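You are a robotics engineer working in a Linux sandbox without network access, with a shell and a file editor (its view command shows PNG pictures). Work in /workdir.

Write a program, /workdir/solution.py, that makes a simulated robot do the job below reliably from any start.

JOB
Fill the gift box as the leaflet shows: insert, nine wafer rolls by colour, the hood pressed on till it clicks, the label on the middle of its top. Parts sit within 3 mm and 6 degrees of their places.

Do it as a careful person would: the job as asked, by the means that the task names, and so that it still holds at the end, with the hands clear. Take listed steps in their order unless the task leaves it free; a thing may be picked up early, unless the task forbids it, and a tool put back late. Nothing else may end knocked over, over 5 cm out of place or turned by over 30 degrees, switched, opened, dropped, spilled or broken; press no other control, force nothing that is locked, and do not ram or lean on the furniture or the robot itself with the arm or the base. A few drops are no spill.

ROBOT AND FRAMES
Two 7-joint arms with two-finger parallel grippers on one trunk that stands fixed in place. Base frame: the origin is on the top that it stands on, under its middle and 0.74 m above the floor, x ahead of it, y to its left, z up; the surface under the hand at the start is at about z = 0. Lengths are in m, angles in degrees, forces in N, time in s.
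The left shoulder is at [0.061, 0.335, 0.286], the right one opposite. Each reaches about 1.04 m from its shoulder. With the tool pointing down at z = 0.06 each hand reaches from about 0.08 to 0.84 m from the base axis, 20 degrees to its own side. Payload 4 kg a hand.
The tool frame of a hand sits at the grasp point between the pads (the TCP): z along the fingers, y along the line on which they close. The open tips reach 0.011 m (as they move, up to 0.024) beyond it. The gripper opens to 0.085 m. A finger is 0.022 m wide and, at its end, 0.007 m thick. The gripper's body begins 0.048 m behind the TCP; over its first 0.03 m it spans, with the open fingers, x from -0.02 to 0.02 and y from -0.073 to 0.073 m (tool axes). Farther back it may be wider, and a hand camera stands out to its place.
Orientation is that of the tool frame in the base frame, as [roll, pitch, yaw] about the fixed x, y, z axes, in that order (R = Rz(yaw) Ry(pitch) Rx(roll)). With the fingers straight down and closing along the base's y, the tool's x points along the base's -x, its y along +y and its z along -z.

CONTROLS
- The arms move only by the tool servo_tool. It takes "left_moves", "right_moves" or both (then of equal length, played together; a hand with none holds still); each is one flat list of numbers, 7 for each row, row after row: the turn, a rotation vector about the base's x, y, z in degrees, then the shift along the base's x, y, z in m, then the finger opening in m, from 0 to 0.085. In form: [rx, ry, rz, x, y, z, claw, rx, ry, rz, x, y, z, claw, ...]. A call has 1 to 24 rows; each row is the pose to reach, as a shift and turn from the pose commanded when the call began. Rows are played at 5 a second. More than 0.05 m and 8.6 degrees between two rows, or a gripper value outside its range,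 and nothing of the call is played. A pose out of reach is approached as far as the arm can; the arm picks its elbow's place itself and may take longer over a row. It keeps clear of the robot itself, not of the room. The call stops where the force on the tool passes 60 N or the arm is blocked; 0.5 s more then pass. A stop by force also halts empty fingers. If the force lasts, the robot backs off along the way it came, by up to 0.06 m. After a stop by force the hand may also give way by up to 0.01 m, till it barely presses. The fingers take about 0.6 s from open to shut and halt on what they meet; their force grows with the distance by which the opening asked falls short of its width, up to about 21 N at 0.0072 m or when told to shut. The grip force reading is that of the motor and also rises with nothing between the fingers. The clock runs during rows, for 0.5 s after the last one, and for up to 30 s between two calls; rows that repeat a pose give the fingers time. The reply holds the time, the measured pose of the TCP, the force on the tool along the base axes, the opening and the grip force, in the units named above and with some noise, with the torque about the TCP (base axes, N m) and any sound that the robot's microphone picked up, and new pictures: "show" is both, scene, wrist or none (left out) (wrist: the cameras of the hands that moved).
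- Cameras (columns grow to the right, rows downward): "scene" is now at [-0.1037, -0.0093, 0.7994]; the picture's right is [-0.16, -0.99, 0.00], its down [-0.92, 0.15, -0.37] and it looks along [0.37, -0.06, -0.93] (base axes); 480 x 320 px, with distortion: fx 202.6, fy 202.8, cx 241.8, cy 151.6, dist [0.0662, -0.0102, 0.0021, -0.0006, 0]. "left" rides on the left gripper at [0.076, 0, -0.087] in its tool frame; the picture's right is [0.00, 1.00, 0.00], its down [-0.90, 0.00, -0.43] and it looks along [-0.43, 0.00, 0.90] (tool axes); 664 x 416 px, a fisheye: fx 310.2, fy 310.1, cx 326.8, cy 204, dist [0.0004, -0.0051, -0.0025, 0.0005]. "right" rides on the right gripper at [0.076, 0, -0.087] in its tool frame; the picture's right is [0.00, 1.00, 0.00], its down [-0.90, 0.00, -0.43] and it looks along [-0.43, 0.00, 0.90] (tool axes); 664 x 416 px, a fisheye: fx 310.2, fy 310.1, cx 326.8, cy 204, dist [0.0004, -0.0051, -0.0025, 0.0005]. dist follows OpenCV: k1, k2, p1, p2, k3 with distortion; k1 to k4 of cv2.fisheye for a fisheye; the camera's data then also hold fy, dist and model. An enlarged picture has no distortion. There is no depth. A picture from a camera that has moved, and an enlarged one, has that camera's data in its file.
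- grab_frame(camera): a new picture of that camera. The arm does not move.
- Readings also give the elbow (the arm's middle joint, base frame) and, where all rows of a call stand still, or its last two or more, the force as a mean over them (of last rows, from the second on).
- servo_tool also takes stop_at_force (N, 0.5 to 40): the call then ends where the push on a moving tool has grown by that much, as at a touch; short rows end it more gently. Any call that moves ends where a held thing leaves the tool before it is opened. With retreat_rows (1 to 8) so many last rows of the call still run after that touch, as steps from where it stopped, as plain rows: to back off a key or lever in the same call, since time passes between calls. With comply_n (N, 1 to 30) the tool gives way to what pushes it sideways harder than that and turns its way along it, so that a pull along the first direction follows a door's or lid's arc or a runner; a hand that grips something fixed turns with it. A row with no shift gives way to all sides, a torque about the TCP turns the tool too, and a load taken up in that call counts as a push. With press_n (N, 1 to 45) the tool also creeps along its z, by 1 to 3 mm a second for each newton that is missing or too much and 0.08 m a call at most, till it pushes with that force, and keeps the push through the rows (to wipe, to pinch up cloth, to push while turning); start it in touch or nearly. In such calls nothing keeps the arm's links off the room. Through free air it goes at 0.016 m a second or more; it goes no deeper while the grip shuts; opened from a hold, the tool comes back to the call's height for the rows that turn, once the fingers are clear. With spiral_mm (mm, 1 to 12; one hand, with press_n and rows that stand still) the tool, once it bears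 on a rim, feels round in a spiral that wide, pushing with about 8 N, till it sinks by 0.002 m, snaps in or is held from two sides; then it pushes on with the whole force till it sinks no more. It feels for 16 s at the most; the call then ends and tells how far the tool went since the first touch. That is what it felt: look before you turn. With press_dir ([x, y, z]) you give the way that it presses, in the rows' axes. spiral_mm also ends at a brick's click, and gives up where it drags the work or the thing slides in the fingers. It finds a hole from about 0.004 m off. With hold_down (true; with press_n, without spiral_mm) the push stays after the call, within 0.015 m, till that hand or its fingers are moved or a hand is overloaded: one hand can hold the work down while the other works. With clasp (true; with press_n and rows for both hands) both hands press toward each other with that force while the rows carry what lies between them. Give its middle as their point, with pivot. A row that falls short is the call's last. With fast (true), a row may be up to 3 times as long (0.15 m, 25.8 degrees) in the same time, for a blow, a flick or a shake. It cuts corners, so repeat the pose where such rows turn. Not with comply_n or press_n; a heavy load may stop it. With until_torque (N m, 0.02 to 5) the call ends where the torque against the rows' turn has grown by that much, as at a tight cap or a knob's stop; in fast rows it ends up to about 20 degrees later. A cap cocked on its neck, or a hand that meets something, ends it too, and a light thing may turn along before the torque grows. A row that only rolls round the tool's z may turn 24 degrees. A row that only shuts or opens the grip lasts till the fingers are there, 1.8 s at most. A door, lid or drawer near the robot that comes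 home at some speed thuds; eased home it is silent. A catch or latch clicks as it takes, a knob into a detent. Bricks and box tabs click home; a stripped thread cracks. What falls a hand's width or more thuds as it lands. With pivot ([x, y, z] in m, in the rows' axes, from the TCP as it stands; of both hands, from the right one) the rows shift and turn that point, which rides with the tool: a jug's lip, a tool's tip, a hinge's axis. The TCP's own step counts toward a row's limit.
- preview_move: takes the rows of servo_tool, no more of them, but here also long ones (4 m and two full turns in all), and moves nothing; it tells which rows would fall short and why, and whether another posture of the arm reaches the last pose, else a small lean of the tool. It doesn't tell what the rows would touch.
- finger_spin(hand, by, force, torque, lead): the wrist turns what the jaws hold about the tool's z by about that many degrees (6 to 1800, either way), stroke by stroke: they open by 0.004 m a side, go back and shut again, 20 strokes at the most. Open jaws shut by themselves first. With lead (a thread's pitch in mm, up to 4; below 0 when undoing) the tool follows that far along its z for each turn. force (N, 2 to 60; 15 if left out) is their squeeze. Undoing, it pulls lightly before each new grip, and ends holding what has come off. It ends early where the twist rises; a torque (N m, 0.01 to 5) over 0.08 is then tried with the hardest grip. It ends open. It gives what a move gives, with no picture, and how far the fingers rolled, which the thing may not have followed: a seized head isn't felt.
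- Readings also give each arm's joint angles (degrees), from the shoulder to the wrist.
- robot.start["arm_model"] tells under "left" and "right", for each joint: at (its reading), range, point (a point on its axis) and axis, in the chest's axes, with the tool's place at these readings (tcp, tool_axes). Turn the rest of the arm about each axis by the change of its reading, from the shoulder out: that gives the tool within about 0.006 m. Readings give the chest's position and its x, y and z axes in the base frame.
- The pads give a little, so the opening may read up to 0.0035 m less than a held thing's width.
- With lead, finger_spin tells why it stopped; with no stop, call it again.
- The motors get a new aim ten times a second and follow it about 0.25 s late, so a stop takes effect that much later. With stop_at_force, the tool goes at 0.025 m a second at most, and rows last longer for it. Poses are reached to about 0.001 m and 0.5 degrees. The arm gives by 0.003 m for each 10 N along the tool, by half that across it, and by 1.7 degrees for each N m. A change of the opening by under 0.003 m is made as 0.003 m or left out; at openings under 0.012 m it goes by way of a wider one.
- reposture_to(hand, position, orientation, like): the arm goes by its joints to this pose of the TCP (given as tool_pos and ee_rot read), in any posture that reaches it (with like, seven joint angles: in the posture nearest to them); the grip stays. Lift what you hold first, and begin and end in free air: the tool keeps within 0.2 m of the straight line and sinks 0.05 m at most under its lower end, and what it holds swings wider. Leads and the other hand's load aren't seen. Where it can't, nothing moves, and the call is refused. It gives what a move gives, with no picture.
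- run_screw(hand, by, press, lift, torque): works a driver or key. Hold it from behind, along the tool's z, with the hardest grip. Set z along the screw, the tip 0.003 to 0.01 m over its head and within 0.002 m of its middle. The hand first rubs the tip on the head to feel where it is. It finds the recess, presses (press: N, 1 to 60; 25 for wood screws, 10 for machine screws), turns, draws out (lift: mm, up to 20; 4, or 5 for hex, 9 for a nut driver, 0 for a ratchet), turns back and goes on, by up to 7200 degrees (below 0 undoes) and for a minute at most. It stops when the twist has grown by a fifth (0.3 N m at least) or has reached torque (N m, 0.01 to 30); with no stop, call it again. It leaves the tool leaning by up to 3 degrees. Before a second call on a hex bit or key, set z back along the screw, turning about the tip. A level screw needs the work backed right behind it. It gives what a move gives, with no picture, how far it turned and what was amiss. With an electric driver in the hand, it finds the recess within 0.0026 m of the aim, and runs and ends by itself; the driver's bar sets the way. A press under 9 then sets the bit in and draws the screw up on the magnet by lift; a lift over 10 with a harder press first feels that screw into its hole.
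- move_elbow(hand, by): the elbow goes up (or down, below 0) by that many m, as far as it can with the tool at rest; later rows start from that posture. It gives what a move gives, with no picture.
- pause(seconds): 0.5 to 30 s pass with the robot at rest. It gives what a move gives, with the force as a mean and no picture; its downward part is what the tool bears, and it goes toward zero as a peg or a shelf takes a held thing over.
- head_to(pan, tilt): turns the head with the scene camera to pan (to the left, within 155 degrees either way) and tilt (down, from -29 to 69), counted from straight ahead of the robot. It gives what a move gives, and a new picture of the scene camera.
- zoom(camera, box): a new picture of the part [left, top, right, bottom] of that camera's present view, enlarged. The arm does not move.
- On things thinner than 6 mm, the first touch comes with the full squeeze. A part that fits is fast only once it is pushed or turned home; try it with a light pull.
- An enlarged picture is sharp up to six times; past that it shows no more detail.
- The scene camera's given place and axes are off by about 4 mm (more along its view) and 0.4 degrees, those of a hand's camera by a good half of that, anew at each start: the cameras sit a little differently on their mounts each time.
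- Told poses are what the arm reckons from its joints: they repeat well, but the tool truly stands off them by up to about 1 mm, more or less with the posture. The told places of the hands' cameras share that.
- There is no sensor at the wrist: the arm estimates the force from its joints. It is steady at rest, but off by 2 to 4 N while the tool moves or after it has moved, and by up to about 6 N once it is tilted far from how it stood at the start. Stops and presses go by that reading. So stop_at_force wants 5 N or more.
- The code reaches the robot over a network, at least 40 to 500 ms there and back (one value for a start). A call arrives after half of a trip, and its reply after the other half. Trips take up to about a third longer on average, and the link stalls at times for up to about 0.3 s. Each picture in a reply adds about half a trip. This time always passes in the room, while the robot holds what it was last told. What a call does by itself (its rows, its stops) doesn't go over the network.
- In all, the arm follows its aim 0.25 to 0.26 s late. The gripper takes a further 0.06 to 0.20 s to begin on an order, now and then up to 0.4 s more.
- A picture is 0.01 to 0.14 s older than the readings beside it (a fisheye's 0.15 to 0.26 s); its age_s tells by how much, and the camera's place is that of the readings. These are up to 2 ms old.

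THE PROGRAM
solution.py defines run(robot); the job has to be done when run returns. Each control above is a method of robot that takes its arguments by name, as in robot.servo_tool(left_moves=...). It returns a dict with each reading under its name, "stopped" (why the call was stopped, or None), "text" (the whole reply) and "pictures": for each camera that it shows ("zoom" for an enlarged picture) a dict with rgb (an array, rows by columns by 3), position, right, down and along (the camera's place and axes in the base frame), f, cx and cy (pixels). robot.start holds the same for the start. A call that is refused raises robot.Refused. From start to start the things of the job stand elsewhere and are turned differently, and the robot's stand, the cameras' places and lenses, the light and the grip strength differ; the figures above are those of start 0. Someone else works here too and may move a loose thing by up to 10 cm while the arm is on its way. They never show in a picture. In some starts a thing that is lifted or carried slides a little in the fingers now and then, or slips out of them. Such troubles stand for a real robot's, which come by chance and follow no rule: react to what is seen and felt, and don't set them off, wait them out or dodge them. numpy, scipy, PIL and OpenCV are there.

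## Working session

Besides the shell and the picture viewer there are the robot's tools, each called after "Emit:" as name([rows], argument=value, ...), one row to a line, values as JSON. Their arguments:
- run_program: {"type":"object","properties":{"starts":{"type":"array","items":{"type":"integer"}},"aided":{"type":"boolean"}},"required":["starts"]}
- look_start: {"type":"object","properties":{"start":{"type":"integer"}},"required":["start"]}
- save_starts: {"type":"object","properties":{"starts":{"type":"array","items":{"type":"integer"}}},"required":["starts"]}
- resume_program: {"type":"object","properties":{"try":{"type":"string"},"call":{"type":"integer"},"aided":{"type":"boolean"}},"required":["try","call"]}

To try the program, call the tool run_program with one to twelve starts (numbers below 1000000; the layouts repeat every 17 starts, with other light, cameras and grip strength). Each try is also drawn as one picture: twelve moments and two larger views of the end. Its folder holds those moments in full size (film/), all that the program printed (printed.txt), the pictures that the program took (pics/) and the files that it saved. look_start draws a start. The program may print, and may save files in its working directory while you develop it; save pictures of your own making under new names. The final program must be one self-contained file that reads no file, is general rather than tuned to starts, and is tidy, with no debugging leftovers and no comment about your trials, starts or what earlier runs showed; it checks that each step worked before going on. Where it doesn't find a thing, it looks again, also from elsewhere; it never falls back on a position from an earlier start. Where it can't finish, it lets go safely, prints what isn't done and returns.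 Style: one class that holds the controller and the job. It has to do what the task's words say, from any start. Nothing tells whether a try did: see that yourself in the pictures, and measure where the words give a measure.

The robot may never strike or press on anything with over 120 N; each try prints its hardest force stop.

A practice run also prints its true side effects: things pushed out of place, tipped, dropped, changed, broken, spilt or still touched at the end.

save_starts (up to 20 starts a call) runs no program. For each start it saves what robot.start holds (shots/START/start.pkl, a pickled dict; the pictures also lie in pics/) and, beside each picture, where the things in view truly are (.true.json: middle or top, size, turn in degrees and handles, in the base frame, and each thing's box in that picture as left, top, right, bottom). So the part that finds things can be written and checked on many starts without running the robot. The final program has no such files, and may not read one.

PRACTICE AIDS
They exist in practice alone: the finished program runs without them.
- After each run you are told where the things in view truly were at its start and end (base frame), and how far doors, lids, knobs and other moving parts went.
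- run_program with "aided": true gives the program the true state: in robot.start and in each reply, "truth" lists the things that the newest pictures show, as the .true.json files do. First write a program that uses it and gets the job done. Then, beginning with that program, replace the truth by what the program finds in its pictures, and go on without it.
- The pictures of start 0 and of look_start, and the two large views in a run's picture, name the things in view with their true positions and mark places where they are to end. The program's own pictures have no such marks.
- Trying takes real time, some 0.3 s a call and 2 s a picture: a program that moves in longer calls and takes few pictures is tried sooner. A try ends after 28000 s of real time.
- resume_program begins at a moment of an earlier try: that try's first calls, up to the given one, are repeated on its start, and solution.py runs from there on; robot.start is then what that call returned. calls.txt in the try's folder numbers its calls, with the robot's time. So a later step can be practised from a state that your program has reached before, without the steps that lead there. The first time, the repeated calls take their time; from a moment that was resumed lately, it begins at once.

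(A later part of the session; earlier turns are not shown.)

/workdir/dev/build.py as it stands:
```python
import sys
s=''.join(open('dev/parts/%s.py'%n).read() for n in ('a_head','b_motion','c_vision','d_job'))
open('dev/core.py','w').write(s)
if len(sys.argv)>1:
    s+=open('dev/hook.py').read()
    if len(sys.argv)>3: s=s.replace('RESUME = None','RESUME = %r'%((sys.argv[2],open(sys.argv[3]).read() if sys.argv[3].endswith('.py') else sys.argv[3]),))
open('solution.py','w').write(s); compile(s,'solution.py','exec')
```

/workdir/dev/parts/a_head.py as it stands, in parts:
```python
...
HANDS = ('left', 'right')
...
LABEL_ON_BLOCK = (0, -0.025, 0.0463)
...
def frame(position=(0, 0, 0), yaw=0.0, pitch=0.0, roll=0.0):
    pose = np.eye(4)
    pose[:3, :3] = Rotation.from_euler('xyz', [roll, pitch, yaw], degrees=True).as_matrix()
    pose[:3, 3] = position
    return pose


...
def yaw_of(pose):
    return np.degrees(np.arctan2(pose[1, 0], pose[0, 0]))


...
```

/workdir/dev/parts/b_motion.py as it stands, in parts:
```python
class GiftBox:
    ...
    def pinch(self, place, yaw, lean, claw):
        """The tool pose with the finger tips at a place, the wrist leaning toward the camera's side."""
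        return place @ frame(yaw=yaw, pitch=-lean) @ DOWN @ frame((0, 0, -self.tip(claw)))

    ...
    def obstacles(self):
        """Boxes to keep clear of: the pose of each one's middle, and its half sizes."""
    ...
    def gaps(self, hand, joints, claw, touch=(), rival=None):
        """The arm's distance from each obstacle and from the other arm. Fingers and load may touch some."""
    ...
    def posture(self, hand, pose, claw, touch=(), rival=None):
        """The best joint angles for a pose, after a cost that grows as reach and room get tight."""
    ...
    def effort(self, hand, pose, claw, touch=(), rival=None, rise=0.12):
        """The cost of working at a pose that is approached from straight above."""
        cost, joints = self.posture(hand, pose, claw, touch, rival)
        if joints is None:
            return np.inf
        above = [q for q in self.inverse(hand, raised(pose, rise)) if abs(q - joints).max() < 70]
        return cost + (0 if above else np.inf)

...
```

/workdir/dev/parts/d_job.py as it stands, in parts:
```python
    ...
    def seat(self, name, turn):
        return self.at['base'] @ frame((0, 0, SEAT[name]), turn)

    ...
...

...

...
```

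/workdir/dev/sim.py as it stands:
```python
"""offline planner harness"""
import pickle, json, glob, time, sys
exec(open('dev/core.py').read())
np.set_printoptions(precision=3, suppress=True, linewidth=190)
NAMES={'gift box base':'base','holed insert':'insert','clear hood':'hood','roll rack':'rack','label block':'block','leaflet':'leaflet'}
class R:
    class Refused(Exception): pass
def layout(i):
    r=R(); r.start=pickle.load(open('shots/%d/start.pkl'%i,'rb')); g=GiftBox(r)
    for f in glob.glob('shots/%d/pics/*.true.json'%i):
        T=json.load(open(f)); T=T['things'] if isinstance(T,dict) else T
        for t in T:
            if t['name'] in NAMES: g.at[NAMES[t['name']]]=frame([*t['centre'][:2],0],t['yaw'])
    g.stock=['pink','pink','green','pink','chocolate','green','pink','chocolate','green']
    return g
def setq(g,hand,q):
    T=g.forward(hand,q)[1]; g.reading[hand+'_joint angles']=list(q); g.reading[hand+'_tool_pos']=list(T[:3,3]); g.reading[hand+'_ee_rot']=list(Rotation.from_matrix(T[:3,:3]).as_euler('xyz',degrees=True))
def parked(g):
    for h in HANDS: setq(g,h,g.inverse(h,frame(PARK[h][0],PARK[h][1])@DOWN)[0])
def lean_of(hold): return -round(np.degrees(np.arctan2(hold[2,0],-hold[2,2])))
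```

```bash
        costs = [self.effort(hand, view, OPEN, rise=0) + rank for rank, view in enumerate(views)]
        self.go(hand, views[int(np.argmin(costs))], OPEN)

    def calibrate(self, hand):
        """Fit the camera's true place on the hand from three views of the base."""
        shots, places = [], []
        for turn, height in ((0, 0.2), (120, 0.14), (-120, 0.14)):
            self.view_from_above(hand, 'base', height, (turn, turn + 20, turn - 20))
            shots.append(self.look(hand, self.corners('base', self.at['base'], 0.03)))
            self.measure(hand, 'base', shots[-1])
            places.append(self.at['base'])
        if max(apart(places[0], place)[0] for place in places) > 0.015:
            raise RuntimeError('the base was moved meanwhile')
        self.at['base'], share = self.fit(shots, 'base', places[0], (0.005, 0.005, 0, 0, 0, 3), 0.007, True)
        if share < 0.7:
            raise RuntimeError(f'the {hand} camera could not be calibrated')
        self.calibrated.add(hand)

    # ------------------------------------------------------------------ holding things

    def take(self, hand, name, pose):
        """Note the pose of a thing that the hand holds, and where it was first taken."""
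        home = self.held[hand].home if self.held[hand] else pose
        self.held[hand] = SimpleNamespace(name=name, inside=inv(self.tool(hand)) @ pose, home=home)
        self.load[hand] = moved(self.held[hand].inside, self.balls(name))

    def held_pose(self, hand):
        return self.tool(hand) @ self.held[hand].inside

    def tool_for(self, hand, pose):
        """The tool's pose that brings the held thing to this pose."""
        return pose @ inv(self.held[hand].inside)

    def seize(self, hand, name, pose, claw):
        """Close the fingers on a thing at this pose."""
        self.grip(hand, claw)
        if self.reading[hand + '_finger_gap'] < claw + 0.0005:
            raise RuntimeError(f'the fingers closed on nothing ({name})')
        self.take(hand, name, pose)

    def release(self, hand, claw):
        self.grip(hand, claw)
        self.held[hand], self.load[hand] = None, np.zeros((0, 4))

    def free_spot(self, hand):
        """A pose on the table, near where the held part came from, with room for the fingers around it."""
        held, best = self.held[hand], (np.inf, None)
        things = [box for name, box in self.obstacles().items() if name != 'table']
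        for radius in (0, 0.02, 0.04, 0.06, 0.09):
            for offset in arc((0, 0, 0), radius, 0, 330, 12 if radius else 1)[0]:
                spot = frame(held.home[:3, 3] * (1, 1, 0) + offset, yaw_of(held.home))
                gaps = np.array([clearance(moved(spot, self.balls(held.name)), *box) for box in things])
                cost = 400 * radius + 2000 * (ramp(gaps, 0.05, 0) ** 2).sum()
                if cost < best[0]:
                    cost += self.effort(hand, self.tool_for(hand, spot), self.claw[hand], ('table',))
                    best = min(best, (cost, spot), key=lambda choice: choice[0])
        return held.home if best[1] is None else best[1]

    def put_down(self, hand):
        """Set the held thing down safely: a part on the table, a roll or the label where it came from."""
        held = self.held[hand]
        spot = self.free_spot(hand) if held.name in SEAT else held.home
        self.go(hand, self.aloft(hand, self.tool_for(hand, spot), self.claw[hand]))
        self.move(hand, self.tool_for(hand, raised(spot, 0.0015)), step=0.005, stop_at_force=7)
        if held.name in SEAT:
            self.at[held.name] = spot
        self.release(hand, self.claw[hand] + 0.015)
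        self.rise(hand)

    # ------------------------------------------------------------------ insert and hood

    def hold_on(self, name, yaw, lean, offset):
        """The tool's pose, in the part's own frame, that holds the insert or hood across its width."""
        _, width, height = SIZE[name]
        depth = {'insert': 0.0115, 'hood': 0.028}[name] - 0.011 * abs(np.sin(np.radians(lean)))
        return self.pinch(frame((offset, 0, height - depth)), yaw, lean, width)

    def seat(self, name, turn):
        return self.at['base'] @ frame((0, 0, SEAT[name]), turn)

    def plan_part(self, name):
        """Choose the hand, its hold and the way round in which the part goes onto the base; None if none does."""
        claw, best = SIZE[name][1] + 0.014, (400, None)
        touch = (name, 'base', 'filling', 'insert') if name == 'hood' else (name, 'base')
        offsets = (0, 0.012, -0.012, 0.025, -0.025, 0.04, -0.04, 0.055, -0.055)
        for hand in HANDS:
            rival = self.parked(OTHER[hand])
            for offset, lean, yaw in product(offsets, (0, 8, -8, 15, -15, 22, 30, 38), (0, 180)):
                cost = abs(lean) + 600 * abs(offset)
                if cost < best[0]:
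                    hold = self.hold_on(name, yaw, lean, offset)
                    cost += self.effort(hand, self.at[name] @ hold, claw, (name,), rival)
                    for turn in (0, 180) if cost < best[0] else ():
                        total = cost + self.effort(hand, self.seat(name, turn) @ hold, claw, touch, rival)
                        if total < best[0]:
                            best = (total, (hand, hold, turn))
        return best[1]

    def fetch_part(self, name):
        """Pick up the insert or hood. Returns the hand, and the way round in which the part is to go."""
        claw = SIZE[name][1] + 0.014
        for _ in range(5):
            plan = self.plan_part(name)
            if plan is None and name == 'insert':
                self.put_down(self.fetch_part('hood')[0])
                plan = self.plan_part(name)
            if plan is None:
                raise RuntimeError(f'no hand can take the {name}')
            (hand, hold, turn), planned = plan, self.at[name]
            self.park(OTHER[hand])
            self.go(hand, self.aloft(hand, planned @ hold, OPEN), OPEN)
            self.measure(hand, name)
            if name == 'insert' and apart(planned, self.at['hood'])[0] < 0.2:
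                with suppress(RuntimeError):
                    self.measure(hand, 'hood', wide=False)
            if apart(planned, self.at[name])[0] < 0.02 and self.effort(hand, self.at[name] @ hold, claw, (name,)) < 400:
                planned = self.at[name]
                self.glide(hand, raised(planned @ hold, 0.045), claw=claw + 0.008, step=0.02)
                self.measure(hand, name)
                if apart(planned, self.at[name])[0] < 0.004:
                    break
        else:
            raise RuntimeError(f'the {name} does not stay in its place')
        grasp = self.at[name] @ hold
        self.glide(hand, raised(grasp, 0.04), claw=claw)
        if self.move(hand, grasp, step=0.005, stop_at_force=10):
            raise RuntimeError(f'the fingers met something on the way to the {name}')
        self.seize(hand, name, self.at[name], SIZE[name][1] - SQUEEZE)
        del self.at[name]
        self.glide(hand, raised(self.tool(hand), 0.02), step=0.008, rest=0)
        return hand, turn

    def see_part(self, hand):
        """Measure the held part and the box in one picture. Returns whether the box has stayed."""
        name, pose = self.held[hand].name, self.held_pose(hand)
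        shot = self.look(hand, np.r_[self.corners(name, pose, 0.005), self.corners('base', self.at['base'], 0.01)])
        pose, share = self.fit([shot], name, pose, (0.004, 0.002, 0.003, 0.5, 3, 1))
        if share < 0.45:
            raise RuntimeError(f'the {name} is not in the hand as it should be')
        self.take(hand, name, pose)
        if name == 'insert':
            self.hide_solid(shot, self.corners(name, pose, 0.002))
        return self.measure_box(hand, shot)

    def aim_part(self, hand, turn):
        """Hold the part beside the box, where both are seen."""
        name, claw = self.held[hand].name, self.claw[hand]
        for _ in range(3):
            views = [self.aloft(hand, self.tool_for(hand, self.seat(name, turn) @ frame((0, side, 0))), claw)
                     for side in np.multiply((1, -1), 0.1 if name == 'insert' else 0.13)]
            self.go(hand, min(views, key=lambda view: self.effort(hand, view, claw, rise=0)))
            if self.see_part(hand):
                return self.glide(hand, self.aloft(hand, self.tool_for(hand, self.seat(name, turn)), claw), step=0.02)
        raise RuntimeError('the box does not stay in its place')

    def lower_part(self, hand, turn, start, end):
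        """Lower the held part gently between these heights over its seat. Returns whether it met nothing."""
        seated = self.tool_for(hand, self.seat(self.held[hand].name, turn))
        self.glide(hand, raised(seated, start), step=0.015)
        self.move(hand, raised(seated, end), step=0.0015, stop_at_force=7)
        return self.tool(hand)[2, 3] < seated[2, 3] + end + 0.003

    def place_insert(self):
        hand, turn = self.fetch_part('insert')
        for _ in range(3):
            self.aim_part(hand, turn)
            if self.lower_part(hand, turn, 0.021, 0.0008):
                break
        else:
            raise RuntimeError('the insert does not go into the base')
        self.release(hand, SIZE['insert'][1] + 0.012)
        self.glide(hand, raised(self.tool(hand), 0.09), step=0.02)
        self.grip(hand, OPEN)
        shot = self.look(hand, self.corners('base', self.at['base'], 0.02))
        pose, share = self.fit_insert(shot, self.seat('insert', turn), (0.003, 0.003, 0.003, 2, 2, 2))
        self.hide_solid(shot, self.corners('insert', pose, 0.0007))
        self.at['base'] = self.fit([shot], 'base', self.at['base'], (0.002, 0.002, 0, 0, 0, 1), 0.002)[0]
        distance, angle = apart(pose, self.seat('insert', turn))
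        if share < 0.65 or distance > 0.003 or angle > 3:
            raise RuntimeError('the insert does not sit in the base')
        self.at['insert'] = frame((*pose[:2, 3], SEAT['insert']), yaw_of(pose))

    def place_hood(self):
        self.clicked = False
        hand, turn = self.fetch_part('hood')
        for _ in range(3):
            self.aim_part(hand, turn)
            self.glide(hand, self.tool_for(hand, raised(self.seat('hood', turn), 0.032)), step=0.01)
            if self.see_part(hand) and self.lower_part(hand, turn, 0.015, 0.002):
                break
        else:
            raise RuntimeError('the hood does not go over the base')
        self.release(hand, SIZE['hood'][1] + 0.014)
        self.at['hood'] = self.seat('hood', turn)
        self.glide(hand, raised(self.tool(hand), 0.045), step=0.02)
        self.grip(hand, 0)
        top, heading = frame(carry(self.at['hood'], (0, 0, SIZE['hood'][2]))), yaw_of(self.tool(hand) @ DOWN)
        spot = min((self.pinch(top, heading, lean, 0) for lean in (0, 8, -8, 15, -15)),
                   key=lambda pose: self.effort(hand, pose, 0, ('hood', 'filling'), rise=0.03) + 50 * (1 + pose[2, 2]) ** 0.5)
        self.glide(hand, raised(spot, 0.016), step=0.01)
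        self.move(hand, spot, step=0.002, stop_at_force=5)
        if self.tool(hand)[2, 3] > spot[2, 3] + 0.005:
            raise RuntimeError('the hood stands too high')
        for force in (20, 28, 36, 45):
            if self.press(hand, spot, force) > -0.002 and self.clicked:
                return
        raise RuntimeError('the hood did not click')

    # ------------------------------------------------------------------ rolls

    def plan_roll(self, colour):
        """Choose a roll of this colour, a hole for it, the hand, and the hand's poses on the roll."""
        best = (500, None)
        slot = next((slot for slot, kind in enumerate(self.stock) if kind == colour), None)
        if slot is None:
            raise RuntimeError(f'no {colour} roll is left in the rack')
        top = frame(carry(self.at['rack'], (*SLOTS[slot], ROLL_TOP)))
        holes = [index for index in FILLING[colour] if index not in self.filled]
        for hand, lean in product(('right', 'left'), (0, 8, -8, 14, 20, 25, 30)):
            cost = abs(lean) + 60 * (hand == 'left')
            if cost > best[0]:
                continue
            rival = self.parked(OTHER[hand])
            hold = self.pinch(frame((0.005 * np.tan(np.radians(lean)), 0, -0.014 + 0.0001 * abs(lean))), 0, lean, 0)
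            picks = [(self.effort(hand, top @ frame(yaw=yaw) @ hold, 0.03, ('stock',), rival), yaw) for yaw in range(0, 360, 15)]
            for index, turn in product(holes, (90, -90)):
                inward = turn * HOLES[index][1] > 0
                goal = self.hole(index) @ frame((0, 0, 0.058), turn)
                total = cost + self.effort(hand, goal @ hold, 0.02, ('filling',), rival) + inward * (6 + abs(lean))
                if total < best[0]:
                    wrist = self.posture(hand, goal @ hold, 0.02, ('filling',), rival)[1][6]
                    for effort, yaw in picks:
                        if total + effort < best[0]:
                            swing = min(abs(q[6] - wrist) for q in self.inverse(hand, top @ frame(yaw=yaw) @ hold))
                            if total + effort + 0.02 * swing < best[0]:
                                best = (total + effort + 0.02 * swing, (hand, slot, yaw, hold, index, turn))
        if best[1] is None:
            raise RuntimeError(f'no hand can bring a {colour} roll to its hole')
        return best[1]

    def see_roll_top(self, hand, colour, place, reach):
        """The pose of the top of a standing roll near a place."""
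        shot = self.look(hand, place + np.array(list(product((-0.03, 0.03), (-0.03, 0.03), (0,)))))
        top, score = self.search([shot], colour, frame(place), reach, [0])
        top, share = self.fit([shot], 'roll top', top, (0.003, 0.003, 0, 0, 0, 0), 0.0015)
        if score < 0.35 or share < 0.35:
            raise RuntimeError(f'the {colour} roll does not stand where it should')
        return top

    def place_roll(self, colour):
        hand, slot, yaw, hold, index, turn = self.plan_roll(colour)
        self.park(OTHER[hand])
        top = frame(carry(self.at['rack'], (*SLOTS[slot], ROLL_TOP)), yaw)
        self.go(hand, raised(top @ hold, 0.04), 0.03)
        top = self.see_roll_top(hand, colour, top[:3, 3], 0.014) @ frame(yaw=yaw)
        self.glide(hand, raised(top @ hold, 0.025), top @ hold, step=0.01)
        self.seize(hand, colour, top, 0.012)
        self.stock[slot] = None
        self.glide(hand, raised(self.tool(hand), 0.035), step=0.01, rest=0)
        self.sink_roll(hand, index, turn)
        self.release(hand, 0.021)
        self.filled.add(index)
        self.glide(hand, raised(self.tool(hand), 0.045), step=0.015)
        self.see_roll_top(hand, colour, raised(self.hole(index), ROLL_SHOWS)[:3, 3], 0.005)

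    def see_roll(self, hand, index):
        """Measure the held roll and the box in one picture. Returns whether the box has stayed."""
        colour, pose = self.held[hand].name, self.held_pose(hand)
        shot = self.look(hand, np.r_[carry(self.hole(index), list(product((-0.05, 0.05), (-0.03, 0.03), (0,)))),
                                     carry(pose, list(product((-0.012, 0.012), (0,), (0.005,))))])
        pose, share = self.fit([shot], colour, pose, (0.0005, 0.001, 0.002, 1, 3, 0), 0.003)
        if share < 0.4:
            raise RuntimeError('the roll is not in the hand as it should be')
        self.take(hand, colour, pose)
        self.hide(shot, moved(pose, self.balls(colour)))
        return self.measure_box(hand, shot)

    def sink_roll(self, hand, index, turn):
        """Bring the held roll into its hole.

        A picture tells well on which line of sight the roll's foot lies but not how far along it, so the
        foot passes the hole's mouth along that line.
        """
        def foot_at(height, slant=False):
            upright = self.tool_for(hand, self.hole(index) @ frame((0, 0, ROLL_LENGTH), turn))
            sight = self.hole(index)[:3, 3] - (upright @ self.mount[hand] @ self.trim[hand])[:3, 3]
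            return shifted(upright, height * sight / sight[2]) if slant else raised(upright, height)

        for _ in range(4):
            self.go(hand, self.aloft(hand, foot_at(0), self.claw[hand]))
            if not self.see_roll(hand, index):
                continue
            self.glide(hand, foot_at(0.075), foot_at(0.015), step=0.02)
            if not self.see_roll(hand, index):
                continue
            self.glide(hand, foot_at(0.005, True), step=0.006)
            if not (self.move(hand, foot_at(-0.002, True), foot_at(-0.005), step=0.0015, stop_at_force=6)
                    or self.move(hand, foot_at(ROLL_SHOWS - ROLL_LENGTH + 0.004), step=0.003, stop_at_force=6)):
                return
        raise RuntimeError('the roll does not go into its hole')

    def place_rolls(self, colour):
        self.view_from_above('right', 'rack', 0.19)
        self.measure('right', 'rack')
        while set(FILLING[colour]) - self.filled:
            self.place_roll(colour)

    # ------------------------------------------------------------------ label

    def label_hold(self, skew, tilt, flip):
        """The tool's pose, in the label's frame, that pinches its overhang from the side."""
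        angle = np.radians(skew)
        out = max(0.014 * np.cos(angle), 0.0075 + 0.011 * abs(np.sin(angle)))
        aside = np.sign(skew) * np.interp(abs(skew), (0, 30, 90), (0, 0.006, 0.002))
        return self.pinch(frame((aside, -out, 0), 90 + skew, tilt - 90), flip, 0, 0)

    def drawn_back(self, pose, by):
        """The tool's pose moved level, against the way that the fingers point."""
        way = pose[:3, 2] * (1, 1, 0)
        return shifted(pose, -by * way / norm(way))

    def hood_top(self, heading):
        return self.at['hood'] @ frame((0, 0, SIZE['hood'][2]), heading)

    def label_goal(self, heading):
        """The held label's pose, with x along the fingers, when its far edge meets the hood."""
        return self.hood_top(heading) @ frame((LABEL_RADIUS, 0, 0.0005), pitch=LABEL_TILT) @ frame((-LABEL_RADIUS, 0, 0))

    def plan_laying(self, hand, inside, square):
        """Choose the heading from which the hand lays the label, and the other hand's pose that pins it.

        At the heading square, or half a turn from it, the label's print runs along the box.
        """
        presser, options, best = OTHER[hand], [], (400, None, None)
        for heading in (side + turn for side in (90, 270) for turn in range(-45, 46, 15)):
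            pose = self.label_goal(heading) @ inv(inside)
            costs = [self.effort(hand, self.drawn_back(pose, by), 0.006, ('hood', 'filling'), self.parked(presser), 0.05)
                     for by in (0, 0.04)]
            options.append((max(costs) + 0.2 * abs(heading % 180 - 90) + 12 * ((heading - square) % 180 != 0), heading, pose))
        for cost, heading, pose in sorted(options, key=lambda option: option[0]):
            if cost < best[0]:
                rival = self.arm_balls(hand, self.posture(hand, pose, 0.006, ('hood', 'filling'), self.parked(presser))[1], 0.006)
                for lean, yaw in product((0, 8, -8, 16, -16), range(0, 360, 30)):
                    total = cost + abs(lean) + 0.04 * abs(yaw - 180)
                    if total < best[0]:
                        pin = self.pinch(frame((0.02, 0, 0)), yaw, lean, 0)
                        total += self.effort(presser, self.hood_top(heading) @ pin, 0, ('hood', 'filling'), rival)
                        best = min(best, (total, heading, pin), key=lambda choice: choice[0])
        return best

    def plan_label(self):
        """Choose the hand that peels the label off, and its hold."""
        label, picks, best = self.at['block'] @ frame(LABEL_ON_BLOCK), [], (400, None)
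        for hand, flip, skew in product(HANDS, (90, -90), range(-90, 91, 15)):
            rival, choice = self.parked(OTHER[hand]), (400, None)
            for tilt in (20, 26, 32, 38, 45):
                cost, grasp = tilt - 20 + 0.3 * abs(skew), label @ self.label_hold(skew, tilt, flip)
                for by in (0, 0.03):
                    if cost < choice[0]:
                        cost += self.effort(hand, self.drawn_back(grasp, by), 0.016, ('block',), rival) / 2
                choice = min(choice, (cost, tilt), key=lambda option: option[0])
            picks.append((choice[0], hand, skew, choice[1], flip))
        for cost, hand, skew, tilt, flip in sorted(picks, key=lambda pick: pick[0]):
            if cost + 25 < best[0]:
                cost += self.plan_laying(hand, inv(self.label_hold(skew, 0, flip)) @ frame(yaw=90 + skew), 90 + skew)[0]
                best = min(best, (cost, (hand, skew, tilt, flip)), key=lambda choice: choice[0])
        if best[1] is None:
            raise RuntimeError('no hand can bring the label to the hood')
        return best[1]

    def fetch_label(self):
        """Peel the label off its liner. Returns the hand, and the heading that is square to the print."""
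        for _ in range(4):
            hand, skew, tilt, flip = self.plan_label()
            hold, planned = frame(LABEL_ON_BLOCK) @ self.label_hold(skew, tilt, flip), self.at['block']
            self.park(OTHER[hand])
            self.go(hand, self.aloft(hand, self.drawn_back(planned @ hold, 0.03), 0.016), 0.016)
            self.measure(hand, 'block')
            if apart(planned, self.at['block'])[0] < 0.02:
                break
        else:
            raise RuntimeError('the label does not stay in its place')
        grasp = self.at['block'] @ hold
        self.glide(hand, self.drawn_back(grasp, 0.03), step=0.015)
        self.measure(hand, 'block', wide=False)
        if self.move(hand, grasp, step=0.005, stop_at_force=10):
            raise RuntimeError('the fingers met something on the way to the label')
        self.grip(hand, 0)
        self.take(hand, 'label', self.tool(hand) @ inv(self.label_hold(skew, 0, flip)) @ frame(yaw=90 + skew))
        self.glide(hand, raised(grasp, 0.035), step=0.003, rest=0)
        return hand, 90 + skew

    def see_label(self, presser, guess, reach):
        """Measure the label near a pose, and the box, in one picture of the pressing hand."""
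        holder = OTHER[presser]
        shot = self.look(presser, np.r_[self.corners('base', self.at['base'], 0.01), carry(guess, self.balls('label')[:, :3] * 1.6)])
        self.hide(shot, moved(self.tool(holder), self.hand_balls(self.claw[holder]) + (0, 0, 0, 0.003)))
        pose, score = self.search([shot], 'label', guess, reach, [0])
        pose, share = self.fit([shot], 'label', pose, (0.002, 0.002, 0.001, 0, 0, 0), 0.0015)
        if score < 0.35 or share < 0.4:
            raise RuntimeError('the label is not where it should be')
        self.hide_solid(shot, carry(pose, self.balls('label')[:, :3] * 1.25))
        return pose, self.measure_box(presser, shot)

    def place_label(self):
        hand, square = self.fetch_label()
        presser = OTHER[hand]
        for _ in range(3):
            self.park(presser)
            _, heading, pin = self.plan_laying(hand, self.held[hand].inside, square)
            if heading is None:
                raise RuntimeError('the hands cannot meet over the hood')
            self.go(hand, self.aloft(hand, self.tool_for(hand, self.label_goal(heading)), 0))
            self.go(presser, raised(self.hood_top(heading) @ pin, 0.12), 0)
            label, stayed = self.see_label(presser, self.held_pose(hand), 0.015)
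            if stayed:
                break
        else:
            raise RuntimeError('the box does not stay in its place')
        # The two arms' readings differ a little, so the label is steered by what the pressing hand sees.
        for height in (0.004, 0):
            way = raised(self.label_goal(heading), height)[:3, 3] - label[:3, 3]
            self.glide(hand, shifted(self.tool(hand), way), step=0.008)
            label = shifted(label, way)
            if height:
                self.glide(presser, raised(self.hood_top(heading) @ pin, 0.06), step=0.02)
                label = self.see_label(presser, label, 0.005)[0]
        self.glide(presser, raised(self.hood_top(heading) @ pin, 0.008), step=0.01)
        self.move(presser, rest=9, press_n=10, hold_down=True, press_dir=[0, 0, -1])
        self.move(hand, raised(self.tool(hand), 0.003), claw=0.007, rest=3)
        self.held[hand], self.load[hand] = None, np.zeros((0, 4))
        self.move(hand, self.drawn_back(self.tool(hand), 0.014), step=0.002, rest=0)
        self.move(hand, raised(self.drawn_back(self.tool(hand), 0.026), 0.004), step=0.005, rest=0)
        self.move(presser, raised(self.tool(presser), 0.035), step=0.005)
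        self.glide(presser, raised(self.hood_top(heading) @ pin, 0.06), step=0.02)
        label = self.see_label(presser, self.hood_top(heading), 0.012)[0]
        for spot in ((0, 0, 0), (-0.015, 0, 0), (0, 0.015, 0), (0, -0.015, 0)):
            self.press(presser, self.hood_top(heading) @ frame(spot) @ frame((-0.02, 0, 0)) @ pin, 10)
        self.glide(presser, raised(self.hood_top(heading) @ pin, 0.06), step=0.02)
        label = self.see_label(presser, self.hood_top(heading), 0.012)[0]
        if apart(label, self.hood_top(heading))[0] > 0.003:
            print('The label is off the middle of the hood.')

    # ------------------------------------------------------------------ the job

    def unfold(self):
        """Lift both hands and bring the elbows up."""
        for hand in HANDS:
            pose = self.tool(hand)
            out = pose[:2, 3] - self.arm[hand].shoulder[:2]
            pose[:3, 3] = *(pose[:2, 3] - out * max(0, 1 - 0.4 / norm(out))), 0.38
            self.move(hand, raised(self.tool(hand), max(0, 0.33 - self.tool(hand)[2, 3])), pose, rest=0)
            if abs(self.joints(hand)[2]) > 20:
                self.call('move_elbow', hand=hand, by=0.25)

    def let_go(self):
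        """Put down what the hands still hold, and lift them clear."""
        for hand in HANDS:
            if self.held[hand] and self.reading[hand + '_finger_gap'] > self.claw[hand] + 0.0005:
                self.put_down(hand)
            elif self.held[hand] or self.claw[hand] < 0.02:
                self.release(hand, self.claw[hand] + 0.01)
            self.rise(hand)

    def attempt(self, step, *arguments):
        """Do a step, beginning anew with a look around each time it goes wrong. Returns whether it is done."""
        for tries in range(4):
            try:
                if tries or not self.at:
                    self.let_go()
                    self.survey()
                step(*arguments)
                return True
            except (RuntimeError, self.robot.Refused) as trouble:
                print(f'Trouble: {trouble}.')
        return False

    def run(self):
        steps = {'left camera': (self.calibrate, 'left'), 'right camera': (self.calibrate, 'right'),
                 'insert': (self.place_insert,), **{colour + ' rolls': (self.place_rolls, colour) for colour in FILLING},
                 'hood': (self.place_hood,), 'label': (self.place_label,)}
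        self.unfold()
        for name, step in steps.items():
            if not self.attempt(*step):
                break
            self.done.append(name)
        with suppress(RuntimeError, self.robot.Refused):
            self.let_go()
            for hand in HANDS:
                self.park(hand)
        undone = [name for name in steps if name not in self.done]
        print('Not done: ' + ', '.join(undone) if undone else 'The gift box is filled, shut and labelled.')


def run(robot):
    GiftBox(robot).run()
E
python - <<'E'
p='/workdir/dev/hook.py'; s=open(p).read()
s=s.replace("filled=s.filled, mount=s.mount,","filled=s.filled, mount=s.mount, done=s.done, stock=s.stock, claw=s.claw, load=s.load, held=s.held,")
s=s.replace("if name.startswith('plan_'): log('<', name, [P(x) if getattr(x, 'shape', 0) == (4, 4) else x for x in r])","if name.startswith('plan_'): log('<', name, [P(x) if getattr(x, 'shape', 0) == (4, 4) else x for x in r or ()])")
s=s.replace("'sink_', 'recover')) or _n in ('survey', 'calibrate')","'sink_', 'recover', 'put_')) and _n != 'plan_laying' or _n in ('survey', 'calibrate', 'let_go')")
s=s.replace("            if rep.get('truth'): s.truth = rep['truth']\n","            if rep.get('truth'): s.truth = rep['truth']\n            if 'heard' in rep['text']: log('  HEARD', k, [x for x in rep if 'hear' in x], [l for l in rep['text'].splitlines() if 'heard' in l][:2])\n")
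open(p,'w').write(s)
E
python dev/build.py dev && cat > dev/p1.py <<'E'
exec(open('dev/sim.py').read())
for i in (map(int,sys.argv[1:]) if sys.argv[1:] else range(17)):
    g=layout(i); parked(g); t0=time.time(); s='%2d '%i; turn=0
    plan=g.plan_part('insert')
    if plan is None:
        hand,hold,turn=g.plan_part('hood'); home=g.at.pop('hood'); setq(g,hand,g.inverse(hand,home@hold)[0]); g.take(hand,'hood',home); g.claw[hand]=.057
        spot=g.free_spot(hand); g.at['hood']=spot; g.held[hand]=None; g.load[hand]=np.zeros((0,4)); parked(g); s+='hood aside %s '%((spot-home)[:2,3]*1000).round(); plan=g.plan_part('insert')
    if plan:
        hand,hold,turn=plan; q=g.posture(hand,g.at['insert']@hold,.061,('insert',))
        s+='ins %s l%d o%.0f gap %.0f |'%(hand[0],lean_of(hold),(hold@frame((0,0,.0213)))[0,3]*1000,1000*g.gaps(hand,q[1],.061,('insert',)).min())
    else: s+='NO INSERT'
    g.at['insert']=g.seat('insert',turn)
    for c in FILLING:
        for k in FILLING[c]:
            try: hand,slot,yaw,hold,index,turn=g.plan_roll(c)
            except RuntimeError as e: s+=' X'; continue
            g.stock[slot]=None; g.filled.add(index); s+=' %s%d%s'%(hand[0],lean_of(hold),'i' if turn*HOLES[index][1]>0 else '')
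    hand,hold,turn=g.plan_part('hood'); s+=' | hood %s l%d o%.0f'%(hand[0],lean_of(hold),(hold@frame((0,0,.019)))[0,3]*1000)
    g.at['hood']=g.seat('hood',turn); t1=time.time()
    try:
        hand,skew,tilt,flip=g.plan_label(); c,h,pin=g.plan_laying(hand, inv(g.label_hold(skew, 0, flip)) @ frame(yaw=90 + skew), 90 + skew)
        gr=g.at['block']@frame(LABEL_ON_BLOCK)@g.label_hold(skew,tilt,flip)
        s+=' | label %s skew %d tilt %d c%.0f; head %d%s pin %d/%d c%.0f'%(hand[0],skew,tilt,g.effort(hand,gr,.016,('block',)),h,'=' if (h-90-skew)%180==0 else '',yaw_of(pin@DOWN),np.degrees(np.arccos(-pin[2,2])),c)
    except RuntimeError as e: s+=' | '+str(e)
    print(s,'%.0fs %.0fs'%(t1-t0,time.time()-t1),flush=True)
E
python dev/p1.py
```

```text
 0 ins r l8 o0 gap 20 | r8 r0 r8 r14 r0 r-8 r0 r0 r0 | hood r l0 o0 | label l skew -75 tilt 26 c23; head 285 pin 180/0 c66 1s 2s
 1 ins r l0 o0 gap 20 | r8 r0 r8 r8 r0 r0 r0 r0 r0 | hood l l0 o0 | label r skew -45 tilt 26 c8; head 270 pin 180/0 c34 1s 2s
 2 hood aside [40.  0.] ins r l0 o0 gap 20 | r8 r0 r8 r14 r0 r8 r0 r0 r0 | hood r l0 o0 | label l skew 75 tilt 45 c48; head 270 pin 150/0 c50 1s 1s
 3 ins r l-8 o-0 gap 14 | r14 r8 r25i r25i r14 r14 r0 r-8 r-8 | hood r l0 o0 | label l skew 75 tilt 45 c38; head 315 pin 150/0 c78 2s 1s
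 4 ins r l0 o0 gap 20 | r0 r0 r-8 r-8 r0 r0 r0 r0 r0 | hood l l0 o0 | label l skew -30 tilt 45 c3; head 90 pin 180/0 c35 1s 1s
 5 ins r l0 o0 gap 19 | r0 r0 r0 r8 r0 r0 r0 r0 r0 | hood l l0 o0 | label r skew -45 tilt 45 c6; head 285 pin 180/0 c45 1s 1s
 6 ins r l8 o-0 gap 20 | r20 r8 r25i r25i r14 r14 r0 r-8 r-8 | hood r l0 o0 | label l skew 90 tilt 45 c41; head 135 pin 150/0 c88 2s 1s/workdir/dev/p1.py:23: RuntimeWarning: invalid value encountered in arccos
  s+=' | label %s skew %d tilt %d c%.0f; head %d%s pin %d/%d c%.0f'%(hand[0],skew,tilt,g.effort(hand,gr,.016,('block',)),h,'=' if (h-90-skew)%180==0 else '',yaw_of(pin@DOWN),np.degrees(np.arccos(-pin[2,2])),c)
Traceback (most recent call last):
  File "/workdir/dev/p1.py", line 23, in <module>
    s+=' | label %s skew %d tilt %d c%.0f; head %d%s pin %d/%d c%.0f'%(hand[0],skew,tilt,g.effort(hand,gr,.016,('block',)),h,'=' if (h-90-skew)%180==0 else '',yaw_of(pin@DOWN),np.degrees(np.arccos(-pin[2,2])),c)
       ~~~~~~~~~~~~~~~~~~~~~~~~~~~~~~~~~~~~~~~~~~~~~~~~~~~~~~~~~~~~~~^~~~~~~~~~~~~~~~~~~~~~~~~~~~~~~~~~~~~~~~~~~~~~~~~~~~~~~~~~~~~~~~~~~~~~~~~~~~~~~~~~~~~~~~~~~~~~~~~~~~~~~~~~~~~~~~~~~~~~~~~~~~~~~~~~~~~~~~~~~~~~
ValueError: cannot convert float NaN to integer
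```

```bash
cd /workdir && python - <<'E'
p='dev/parts/d_job.py'; s=open(p).read()
s=s.replace("""        spot = min((self.pinch(top, heading, lean, 0) for lean in (0, 8, -8, 15, -15)),
                   key=lambda pose: self.effort(hand, pose, 0, ('hood', 'filling'), rise=0.03) + 50 * (1 + pose[2, 2]) ** 0.5)
""","""        spots = {lean: self.pinch(top, heading, lean, 0) for lean in (0, 8, -8, 15, -15)}
        spot = spots[min(spots, key=lambda lean: abs(lean) + self.effort(hand, spots[lean], 0, ('hood', 'filling'), rise=0.03))]
""")
open(p,'w').write(s)
E
sed -i 's/np.arccos(-pin\[2,2\])/np.arccos(min(1,-pin[2,2]))/' dev/p1.py; python dev/build.py dev; python dev/p1.py 7 8 9 10 11 12 13 14 15 16 | cut -c1-200
cat > /tmp/t.py <<'E'
exec(open('dev/sim.py').read())
for i in (2,3,4,5):
    g=layout(i); parked(g); g.stock=[]; g.filled=set(range(9)); g.at['insert']=g.seat('insert',0); g.at['hood']=g.seat('hood',0)
    print(i,'block',g.at['block'][:2,3],round(yaw_of(g.at['block'])),'base',g.at['base'][:2,3],round(yaw_of(g.at['base'])),'leaflet',g.at['leaflet'][:2,3])
    label=g.at['block']@frame(LABEL_ON_BLOCK); names=list(g.obstacles())+['arm']
    for hand in HANDS:
        for tilt in (20,32,45):
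            row=''
            for skew in range(-90,91,15):
                best=(9e9,'--')
                for flip in (90,-90):
                    ps=[g.drawn_back(label@g.label_hold(skew,tilt,flip),by) for by in (0,.03)]
                    cs=[g.effort(hand,p,.016,('block',)) for p in ps]; c=np.mean(cs)
                    if c<best[0]:
                        k=int(np.argmax(cs)); gp=g.gaps(hand,g.posture(hand,ps[k],.016,('block',))[1],.016,('block',)); nm=names[int(gp.argmin())]
                        best=(c,'%d%s'%(min(c,999),str(nm)[:3] if gp.min()<.02 else ''))
                row+='%7s'%best[1]
            print('  ',hand[0],tilt,row)
E
python /tmp/t.py
```

```text
 7 ins r l-15 o0 gap 18 | r14 r8 r25i r25i r14 r14 r0 r8 r-8 | hood r l0 o0 | label r skew -90 tilt 45 c40; head 225 pin -149/0 c88 2s 1s
 8 ins r l0 o0 gap 20 | r8 r0 r8 r14 r-8 r-8 r0 r0 r0 | hood r l0 o0 | label r skew -60 tilt 26 c26; head 270 pin 180/0 c41 1s 2s
 9 ins r l0 o0 gap 14 | r8 r0 r-8 r-8 r0 r0 r0 r0 r0 | hood l l0 o0 | label l skew 0 tilt 45 c3; head 270= pin 180/0 c23 1s 1s
10 ins r l0 o0 gap 20 | r-8 r0 r8 r14 r0 r-8 r0 r0 r0 | hood r l0 o0 | label r skew -45 tilt 38 c91; head 285 pin 180/0 c44 1s 1s
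11 ins r l0 o0 gap 20 | r8 r0 r8 r14 r0 r-8 r0 r0 r0 | hood r l0 o0 | label l skew -75 tilt 26 c23; head 285 pin -149/0 c66 1s 1s
12 ins r l0 o40 gap 20 | r0 r0 r0 r-8 r0 r0 r0 r0 r0 | hood l l0 o0 | label r skew -30 tilt 45 c4; head 105 pin 150/0 c47 1s 1s
13 ins r l-15 o-55 gap 10 | r0 r0 r8 r20 r8 r8 r0 r0 r0 | hood r l8 o0 | label l skew 75 tilt 45 c28; head 285 pin 150/0 c53 1s 2s
14 ins r l0 o0 gap 15 | r0 r0 r0 r-8 r0 r0 r0 r0 r0 | hood l l0 o0 | no hand can bring the label to the hood 1s 0s
15 ins r l0 o25 gap 20 | r0 r0 r8i r8i r0 r0 r0 r0 r0i | hood r l0 o0 | label l skew -90 tilt 26 c33; head 270 pin -149/0 c65 1s 1s
16 ins l l0 o0 gap 20 | r8 r0 r8 r-8 r0 r0 r0 r0 r0 | hood l l0 o0 | label r skew 0 tilt 38 c3; head 90= pin 180/0 c22 1s 2s
2 block [0.386 0.066] -67 base [0.245 0.01 ] -46 leaflet [ 0.59  -0.071]
   l 20      --     --     --     --     -- 999mas 999hoo 999hoo 999hoo 999hoo     --     --     --
   l 32      --     --     --     --     -- 999mas 999hoo 999hoo 999hoo 999hoo     --     --     --
   l 45      --     --     --     --     -- 999hoo 999hoo 999hoo 999hoo 999hoo 999hoo  37hoo     --
   r 20      -- 999('l 999('l 999mas 999mas 999mas     --     --     --     --     --  78hoo  38blo
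   r 32      -- 999('l 999mas 999mas 999mas 999mas 999hoo     --     --     -- 999hoo 560hoo  23blo
   r 45    9blo  10blo  42mas 572mas 999hoo 999hoo 999hoo     --     --     -- 999hoo  38hoo  17blo
3 block [0.323 0.018] -74 base [ 0.212 -0.076] -91 leaflet [ 0.521 -0.157]
   l 20      --     --     --     --     -- 999mas 999mas 999mas 999hoo     --     --     --     --
   l 32      --     --     --     --     -- 999mas 999mas 999mas 999hoo 999hoo     --     --     --
   l 45      --     --     --     --     -- 999mas 999mas 999hoo 999hoo 999hoo 999hoo  31hoo     --
   r 20      --     -- 999mas 999mas 999mas 999mas 999mas     --     --     --     --     --  66hoo
   r 32      -- 999('l 999mas 999mas 999mas 999mas 999mas     --     --     --     --     --  47hoo
   r 45   21blo  44hoo 999mas 999mas 999mas 999mas 999mas     --     --     --     --     --  22blo
4 block [0.435 0.008] -75 base [ 0.277 -0.093] 157 leaflet [ 0.62  -0.055]
   l 20      --     --     --     --     -- 999mas 999hoo 999hoo 999hoo 999hoo     --     --     --
   l 32      --     --     --     --     -- 999mas 999hoo 999hoo 999hoo 999hoo     --     --     --
   l 45   11blo     --     --     --      4  18hoo  44hoo 999hoo 999hoo 999hoo 999hoo     --     --
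   r 20      --  23blo  33mas 548mas 999mas 999mas     --     --     --     --     -- 999hoo 569hoo
   r 32      --   9blo      7  18mas 540mas 999mas     --     --     --     -- 999hoo 999hoo 556hoo
   r 45    9blo   6blo      4      3      4  18hoo  43hoo     --     --     -- 999hoo  56hoo  28hoo
5 block [0.408 0.154] -95 base [0.265 0.066] -173 leaflet [0.562 0.038]
   l 20   29blo  24blo     --     --     --     --     --     -- 999hoo 999hoo 999hoo 999hoo 999hoo
   l 32   15blo  11blo     --     --     --     --     --     -- 999hoo 999hoo 999hoo 999hoo 999hoo
   l 45   10blo  10blo     --     --     --     --     --     -- 999hoo 999hoo 999hoo 999hoo 999hoo
   r 20      --     --     --     -- 999('l 999('l 999mas 999mas 999hoo 999hoo     --     -- 999hoo
   r 32      --     --     --     -- 999('l 999('l 999mas 999mas 999hoo 999hoo 999hoo 999hoo 999hoo
   r 45      --     --     --     12 999('l 999('l 543mas  50mas 999hoo 999hoo 999hoo 999hoo 999hoo
```

```bash
cd /workdir && cat > dev/p4.py <<'E'
exec(open('dev/sim.py').read())
for i in (0,1,2,3,4,5,6,7,8,9,10,12,13,14,15,16):
    g=layout(i); parked(g); g.stock=[]; g.filled=set(range(9)); g.at['insert']=g.seat('insert',0); g.at['hood']=g.seat('hood',0)
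    label=g.at['block']@frame(LABEL_ON_BLOCK); out=''
    for hand in HANDS:
        row=''
        for skew in range(-90,91,15):
            got='.'
            for tilt in (20,26,32,38,45,52,60,68):
                if min(max(g.effort(hand,g.drawn_back(label@g.label_hold(skew,tilt,flip),by),.016,('block',)) for by in (0,.015)) for flip in (90,-90))<70: got=tilt; break
            row+='%3s'%got
        out+=' | '+hand[0]+row
    print('%2d'%i,out,'| blk',(g.at['block'][:2,3]*100).round(),round(yaw_of(g.at['block'])),'base',(g.at['base'][:2,3]*100).round(),round(yaw_of(g.at['base']))%180,flush=True)
E
echo '        -90-75-60-45-30-15  0 15 30 45 60 75 90'; python dev/p4.py
```

```text
        -90-75-60-45-30-15  0 15 30 45 60 75 90
 0  | l 20 20 60  .  .  .  . 60 52 52 45 45 38 | r 68 68 60 45 38 45 45 45 52 52 45 45 38 | blk [41. 10.] -104 base [25. -0.] 116
 1  | l 20 26 52 52 45 26 45  .  .  .  .  . 52 | r 45 32 20 20 20 26 45  .  .  .  .  . 45 | blk [45. -3.] -89 base [ 29. -14.] 40
 2  | l  . 68 68  . 68  .  .  .  .  .  . 45 45 | r 38 38 45 52 68  .  .  .  .  .  . 38 20 | blk [39.  7.] -67 base [24.  1.] 134
 3  | l  .  . 68  .  .  .  .  .  .  . 68 45 45 | r 38 45 60  .  .  .  .  .  .  .  . 60 32 | blk [32.  2.] -74 base [21. -8.] 89
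 4  | l 32 52 60 52 32 38 45 68 68  .  . 52 60 | r 38 20 20 20 32 38 45 68  .  .  . 45 38 | blk [44.  1.] -75 base [28. -9.] 157
 5  | l 20 20 68  .  .  .  . 68  .  .  .  .  . | r  . 68 60 45 52 45 45 45  .  .  .  .  . | blk [41. 15.] -95 base [26.  7.] 7
 6  | l 20 68  .  .  .  . 68  .  .  .  . 68 45 | r 60 52 45 45 45 52 60  .  .  .  .  . 52 | blk [36.  6.] -99 base [23. -5.] 105
 7  | l 26 68  .  .  .  .  .  .  . 68 45 38 45 | r 45 52  .  .  .  .  .  .  . 68 68  . 60 | blk [35. -1.] -94 base [22. -0.] 68
 8  | l 20 52  . 68  .  .  .  .  . 38 20 32 45 | r 52 38 20 45  .  .  .  .  . 52 52 20 20 | blk [43.  4.] -85 base [24.  1.] 17
 9  | l 20 20 26 52 52 52 20 38 45 60 68 68 68 | r 60 52 38 20 20 20 26 38 45 60 68 68 68 | blk [47.  1.] -99 base [31. -8.] 152
10  | l  .  .  .  .  .  .  .  .  .  .  .  .  . | r  .  .  .  .  .  .  .  .  .  .  .  .  . | blk [41.  3.] -96 base [27.  1.] 178
12  | l 20 20 60  .  .  .  .  . 45  .  .  . 68 | r  .  . 68 60 45 52 45 45 45  .  .  . 68 | blk [41. 15.] -103 base [24.  5.] 10
13  | l 68  .  .  .  .  . 52 52 60 68 60 45 38 | r 60 45 45 52 52 52 52 52 68 68 68 45 38 | blk [37. 11.] -81 base [20.  1.] 137
14  | l  .  .  .  .  .  .  .  .  .  .  .  .  . | r  .  .  .  .  .  .  .  .  .  .  .  .  . | blk [46.  5.] -91 base [32.  4.] 170
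15  | l 20 60  .  .  .  . 68  .  .  .  .  . 45 | r 60 52 38 38 45 45 68  .  .  .  .  . 45 | blk [40.  9.] -91 base [24.  5.] 152
16  | l 20 20 20 20 52 60 60 52 32 38 26 38 38 | r 60 60 52 45 32 20 20 32 38 32 45 52 52 | blk [43.  1.] -123 base [ 29. -14.] 5
```

Emit:
run_program(starts=[9,16], aided=true)

```text
start 9: the program ran to its end; ended at 596 s after 343 calls; force stops 0; side effects: none; picture: runs/019_start9/film.png
truly, at the start (base frame, m): gift box base middle [0.311, -0.084, 0.01], turned -28.0 degrees; holed insert middle [0.245, 0.183, 0.015], turned 78.0 degrees; pink wafer roll middle [0.265, -0.268, 0.048], turned -90.0 degrees; pink wafer roll middle [0.265, -0.32, 0.048], turned -90.0 degrees; pink wafer roll middle [0.265, -0.372, 0.048], turned -90.0 degrees; pink wafer roll middle [0.315, -0.268, 0.048], turned -90.0 degrees; chocolate wafer roll middle [0.315, -0.32, 0.048], turned -90.0 degrees; chocolate wafer roll middle [0.315, -0.372, 0.048], turned -90.0 degrees; green wafer roll middle [0.365, -0.268, 0.048], turned -90.0 degrees; green wafer roll middle [0.365, -0.32, 0.048], turned -90.0 degrees; green wafer roll middle [0.365, -0.372, 0.048], turned -90.0 degrees; gift label middle [0.448, 0.015, 0.046], turned -99.0 degrees; clear hood middle [0.35, 0.142, 0.043], turned -99.0 degrees; leaflet middle [0.644, -0.021, 0.133], turned -90.0 degrees; label block middle [0.474, 0.011, 0.023], turned -99.0 degrees; roll rack middle [0.315, -0.32, 0.015], turned -90.0 degrees
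truly, at the end (base frame, m): gift box base middle [0.311, -0.085, 0.01], turned -28.0 degrees; holed insert middle [0.311, -0.085, 0.019], turned 152.0 degrees; pink wafer roll middle [0.261, -0.045, 0.047], turned -43.0 degrees; pink wafer roll middle [0.32, -0.104, 0.047], turned -57.0 degrees; pink wafer roll middle [0.292, -0.089, 0.047], turned -43.0 degrees; pink wafer roll middle [0.374, -0.105, 0.047], turned -73.0 degrees; chocolate wafer roll middle [0.289, -0.059, 0.047], turned -43.0 degrees; chocolate wafer roll middle [0.346, -0.089, 0.047], turned -43.0 degrees; green wafer roll middle [0.318, -0.074, 0.047], turned -48.0 degrees; green wafer roll middle [0.348, -0.119, 0.047], turned -45.0 degrees; green wafer roll middle [0.263, -0.074, 0.047], turned -43.0 degrees; gift label middle [0.198, -0.211, 0.046], turned 85.0 degrees; clear hood middle [0.311, -0.085, 0.053], turned -28.0 degrees; tea towel middle [0.274, 0.47, 0.023], its own corners [[0.336, 0.571, 0.034], [0.222, 0.553, 0.001], [0.267, 0.422, 0.058], [0.37, 0.406, 0.005]], 26% lying open; roll rack middle [0.315, -0.322, 0.015], turned -89.0 degrees; label block middle [0.172, -0.209, 0.023], turned 85.0 degrees
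Trouble: the left hand did not get through: stopped in row 3 (left hand): the held thing left the tool; the commanded pose is now the measured one.
Trouble: not found: insert.
Trouble: not found: insert.
Trouble: not found: insert.
Not done: label

start 16: the program ran to its end; ended at 773 s after 379 calls; force stops 0; side effects: gift label block tipped; picture: runs/019_start16/film.png
truly, at the start (base frame, m): gift box base middle [0.287, -0.141, 0.01], turned -175.0 degrees; holed insert middle [0.267, 0.055, 0.015], turned 150.0 degrees; pink wafer roll middle [0.265, -0.268, 0.048], turned -90.0 degrees; pink wafer roll middle [0.265, -0.32, 0.048], turned -90.0 degrees; pink wafer roll middle [0.265, -0.372, 0.048], turned -90.0 degrees; pink wafer roll middle [0.315, -0.268, 0.048], turned -90.0 degrees; chocolate wafer roll middle [0.315, -0.32, 0.048], turned -90.0 degrees; chocolate wafer roll middle [0.315, -0.372, 0.048], turned -90.0 degrees; green wafer roll middle [0.365, -0.268, 0.048], turned -90.0 degrees; green wafer roll middle [0.365, -0.32, 0.048], turned -90.0 degrees; green wafer roll middle [0.365, -0.372, 0.048], turned -90.0 degrees; gift label middle [0.405, 0.02, 0.046], turned -123.0 degrees; clear hood middle [0.362, 0.189, 0.043], turned 171.0 degrees; leaflet middle [0.643, -0.189, 0.133], turned -90.0 degrees; label block middle [0.427, 0.006, 0.023], turned -123.0 degrees; roll rack middle [0.315, -0.32, 0.015], turned -90.0 degrees
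truly, at the end (base frame, m): gift box base middle [0.284, -0.141, 0.01], turned -175.0 degrees; holed insert middle [0.285, -0.141, 0.019], turned 4.0 degrees; pink wafer roll middle [0.267, -0.13, 0.047], turned -26.0 degrees; pink wafer roll middle [0.301, -0.127, 0.047], turned -11.0 degrees; pink wafer roll middle [0.221, -0.159, 0.047], turned -25.0 degrees; pink wafer roll middle [0.349, -0.148, 0.047], turned -71.0 degrees; chocolate wafer roll middle [0.318, -0.151, 0.047], turned -67.0 degrees; chocolate wafer roll middle [0.253, -0.157, 0.047], turned -40.0 degrees; green wafer roll middle [0.235, -0.133, 0.047], turned -55.0 degrees; green wafer roll middle [0.285, -0.154, 0.047], turned -55.0 degrees; green wafer roll middle [0.332, -0.125, 0.047], turned -41.0 degrees; gift label middle [0.285, 0.128, 0.016], turned -171.0 degrees; clear hood middle [0.284, -0.141, 0.053], turned 5.0 degrees; tea towel middle [0.274, 0.47, 0.023], its own corners [[0.336, 0.571, 0.034], [0.222, 0.553, 0.001], [0.267, 0.422, 0.058], [0.37, 0.406, 0.005]], 26% lying open; roll rack middle [0.315, -0.32, 0.015], turned -90.0 degrees
Trouble: the right hand did not get through: out of reach.
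Trouble: not found: insert, block.
Trouble: not found: insert, block.
Trouble: not found: insert, block.
Not done: label
```

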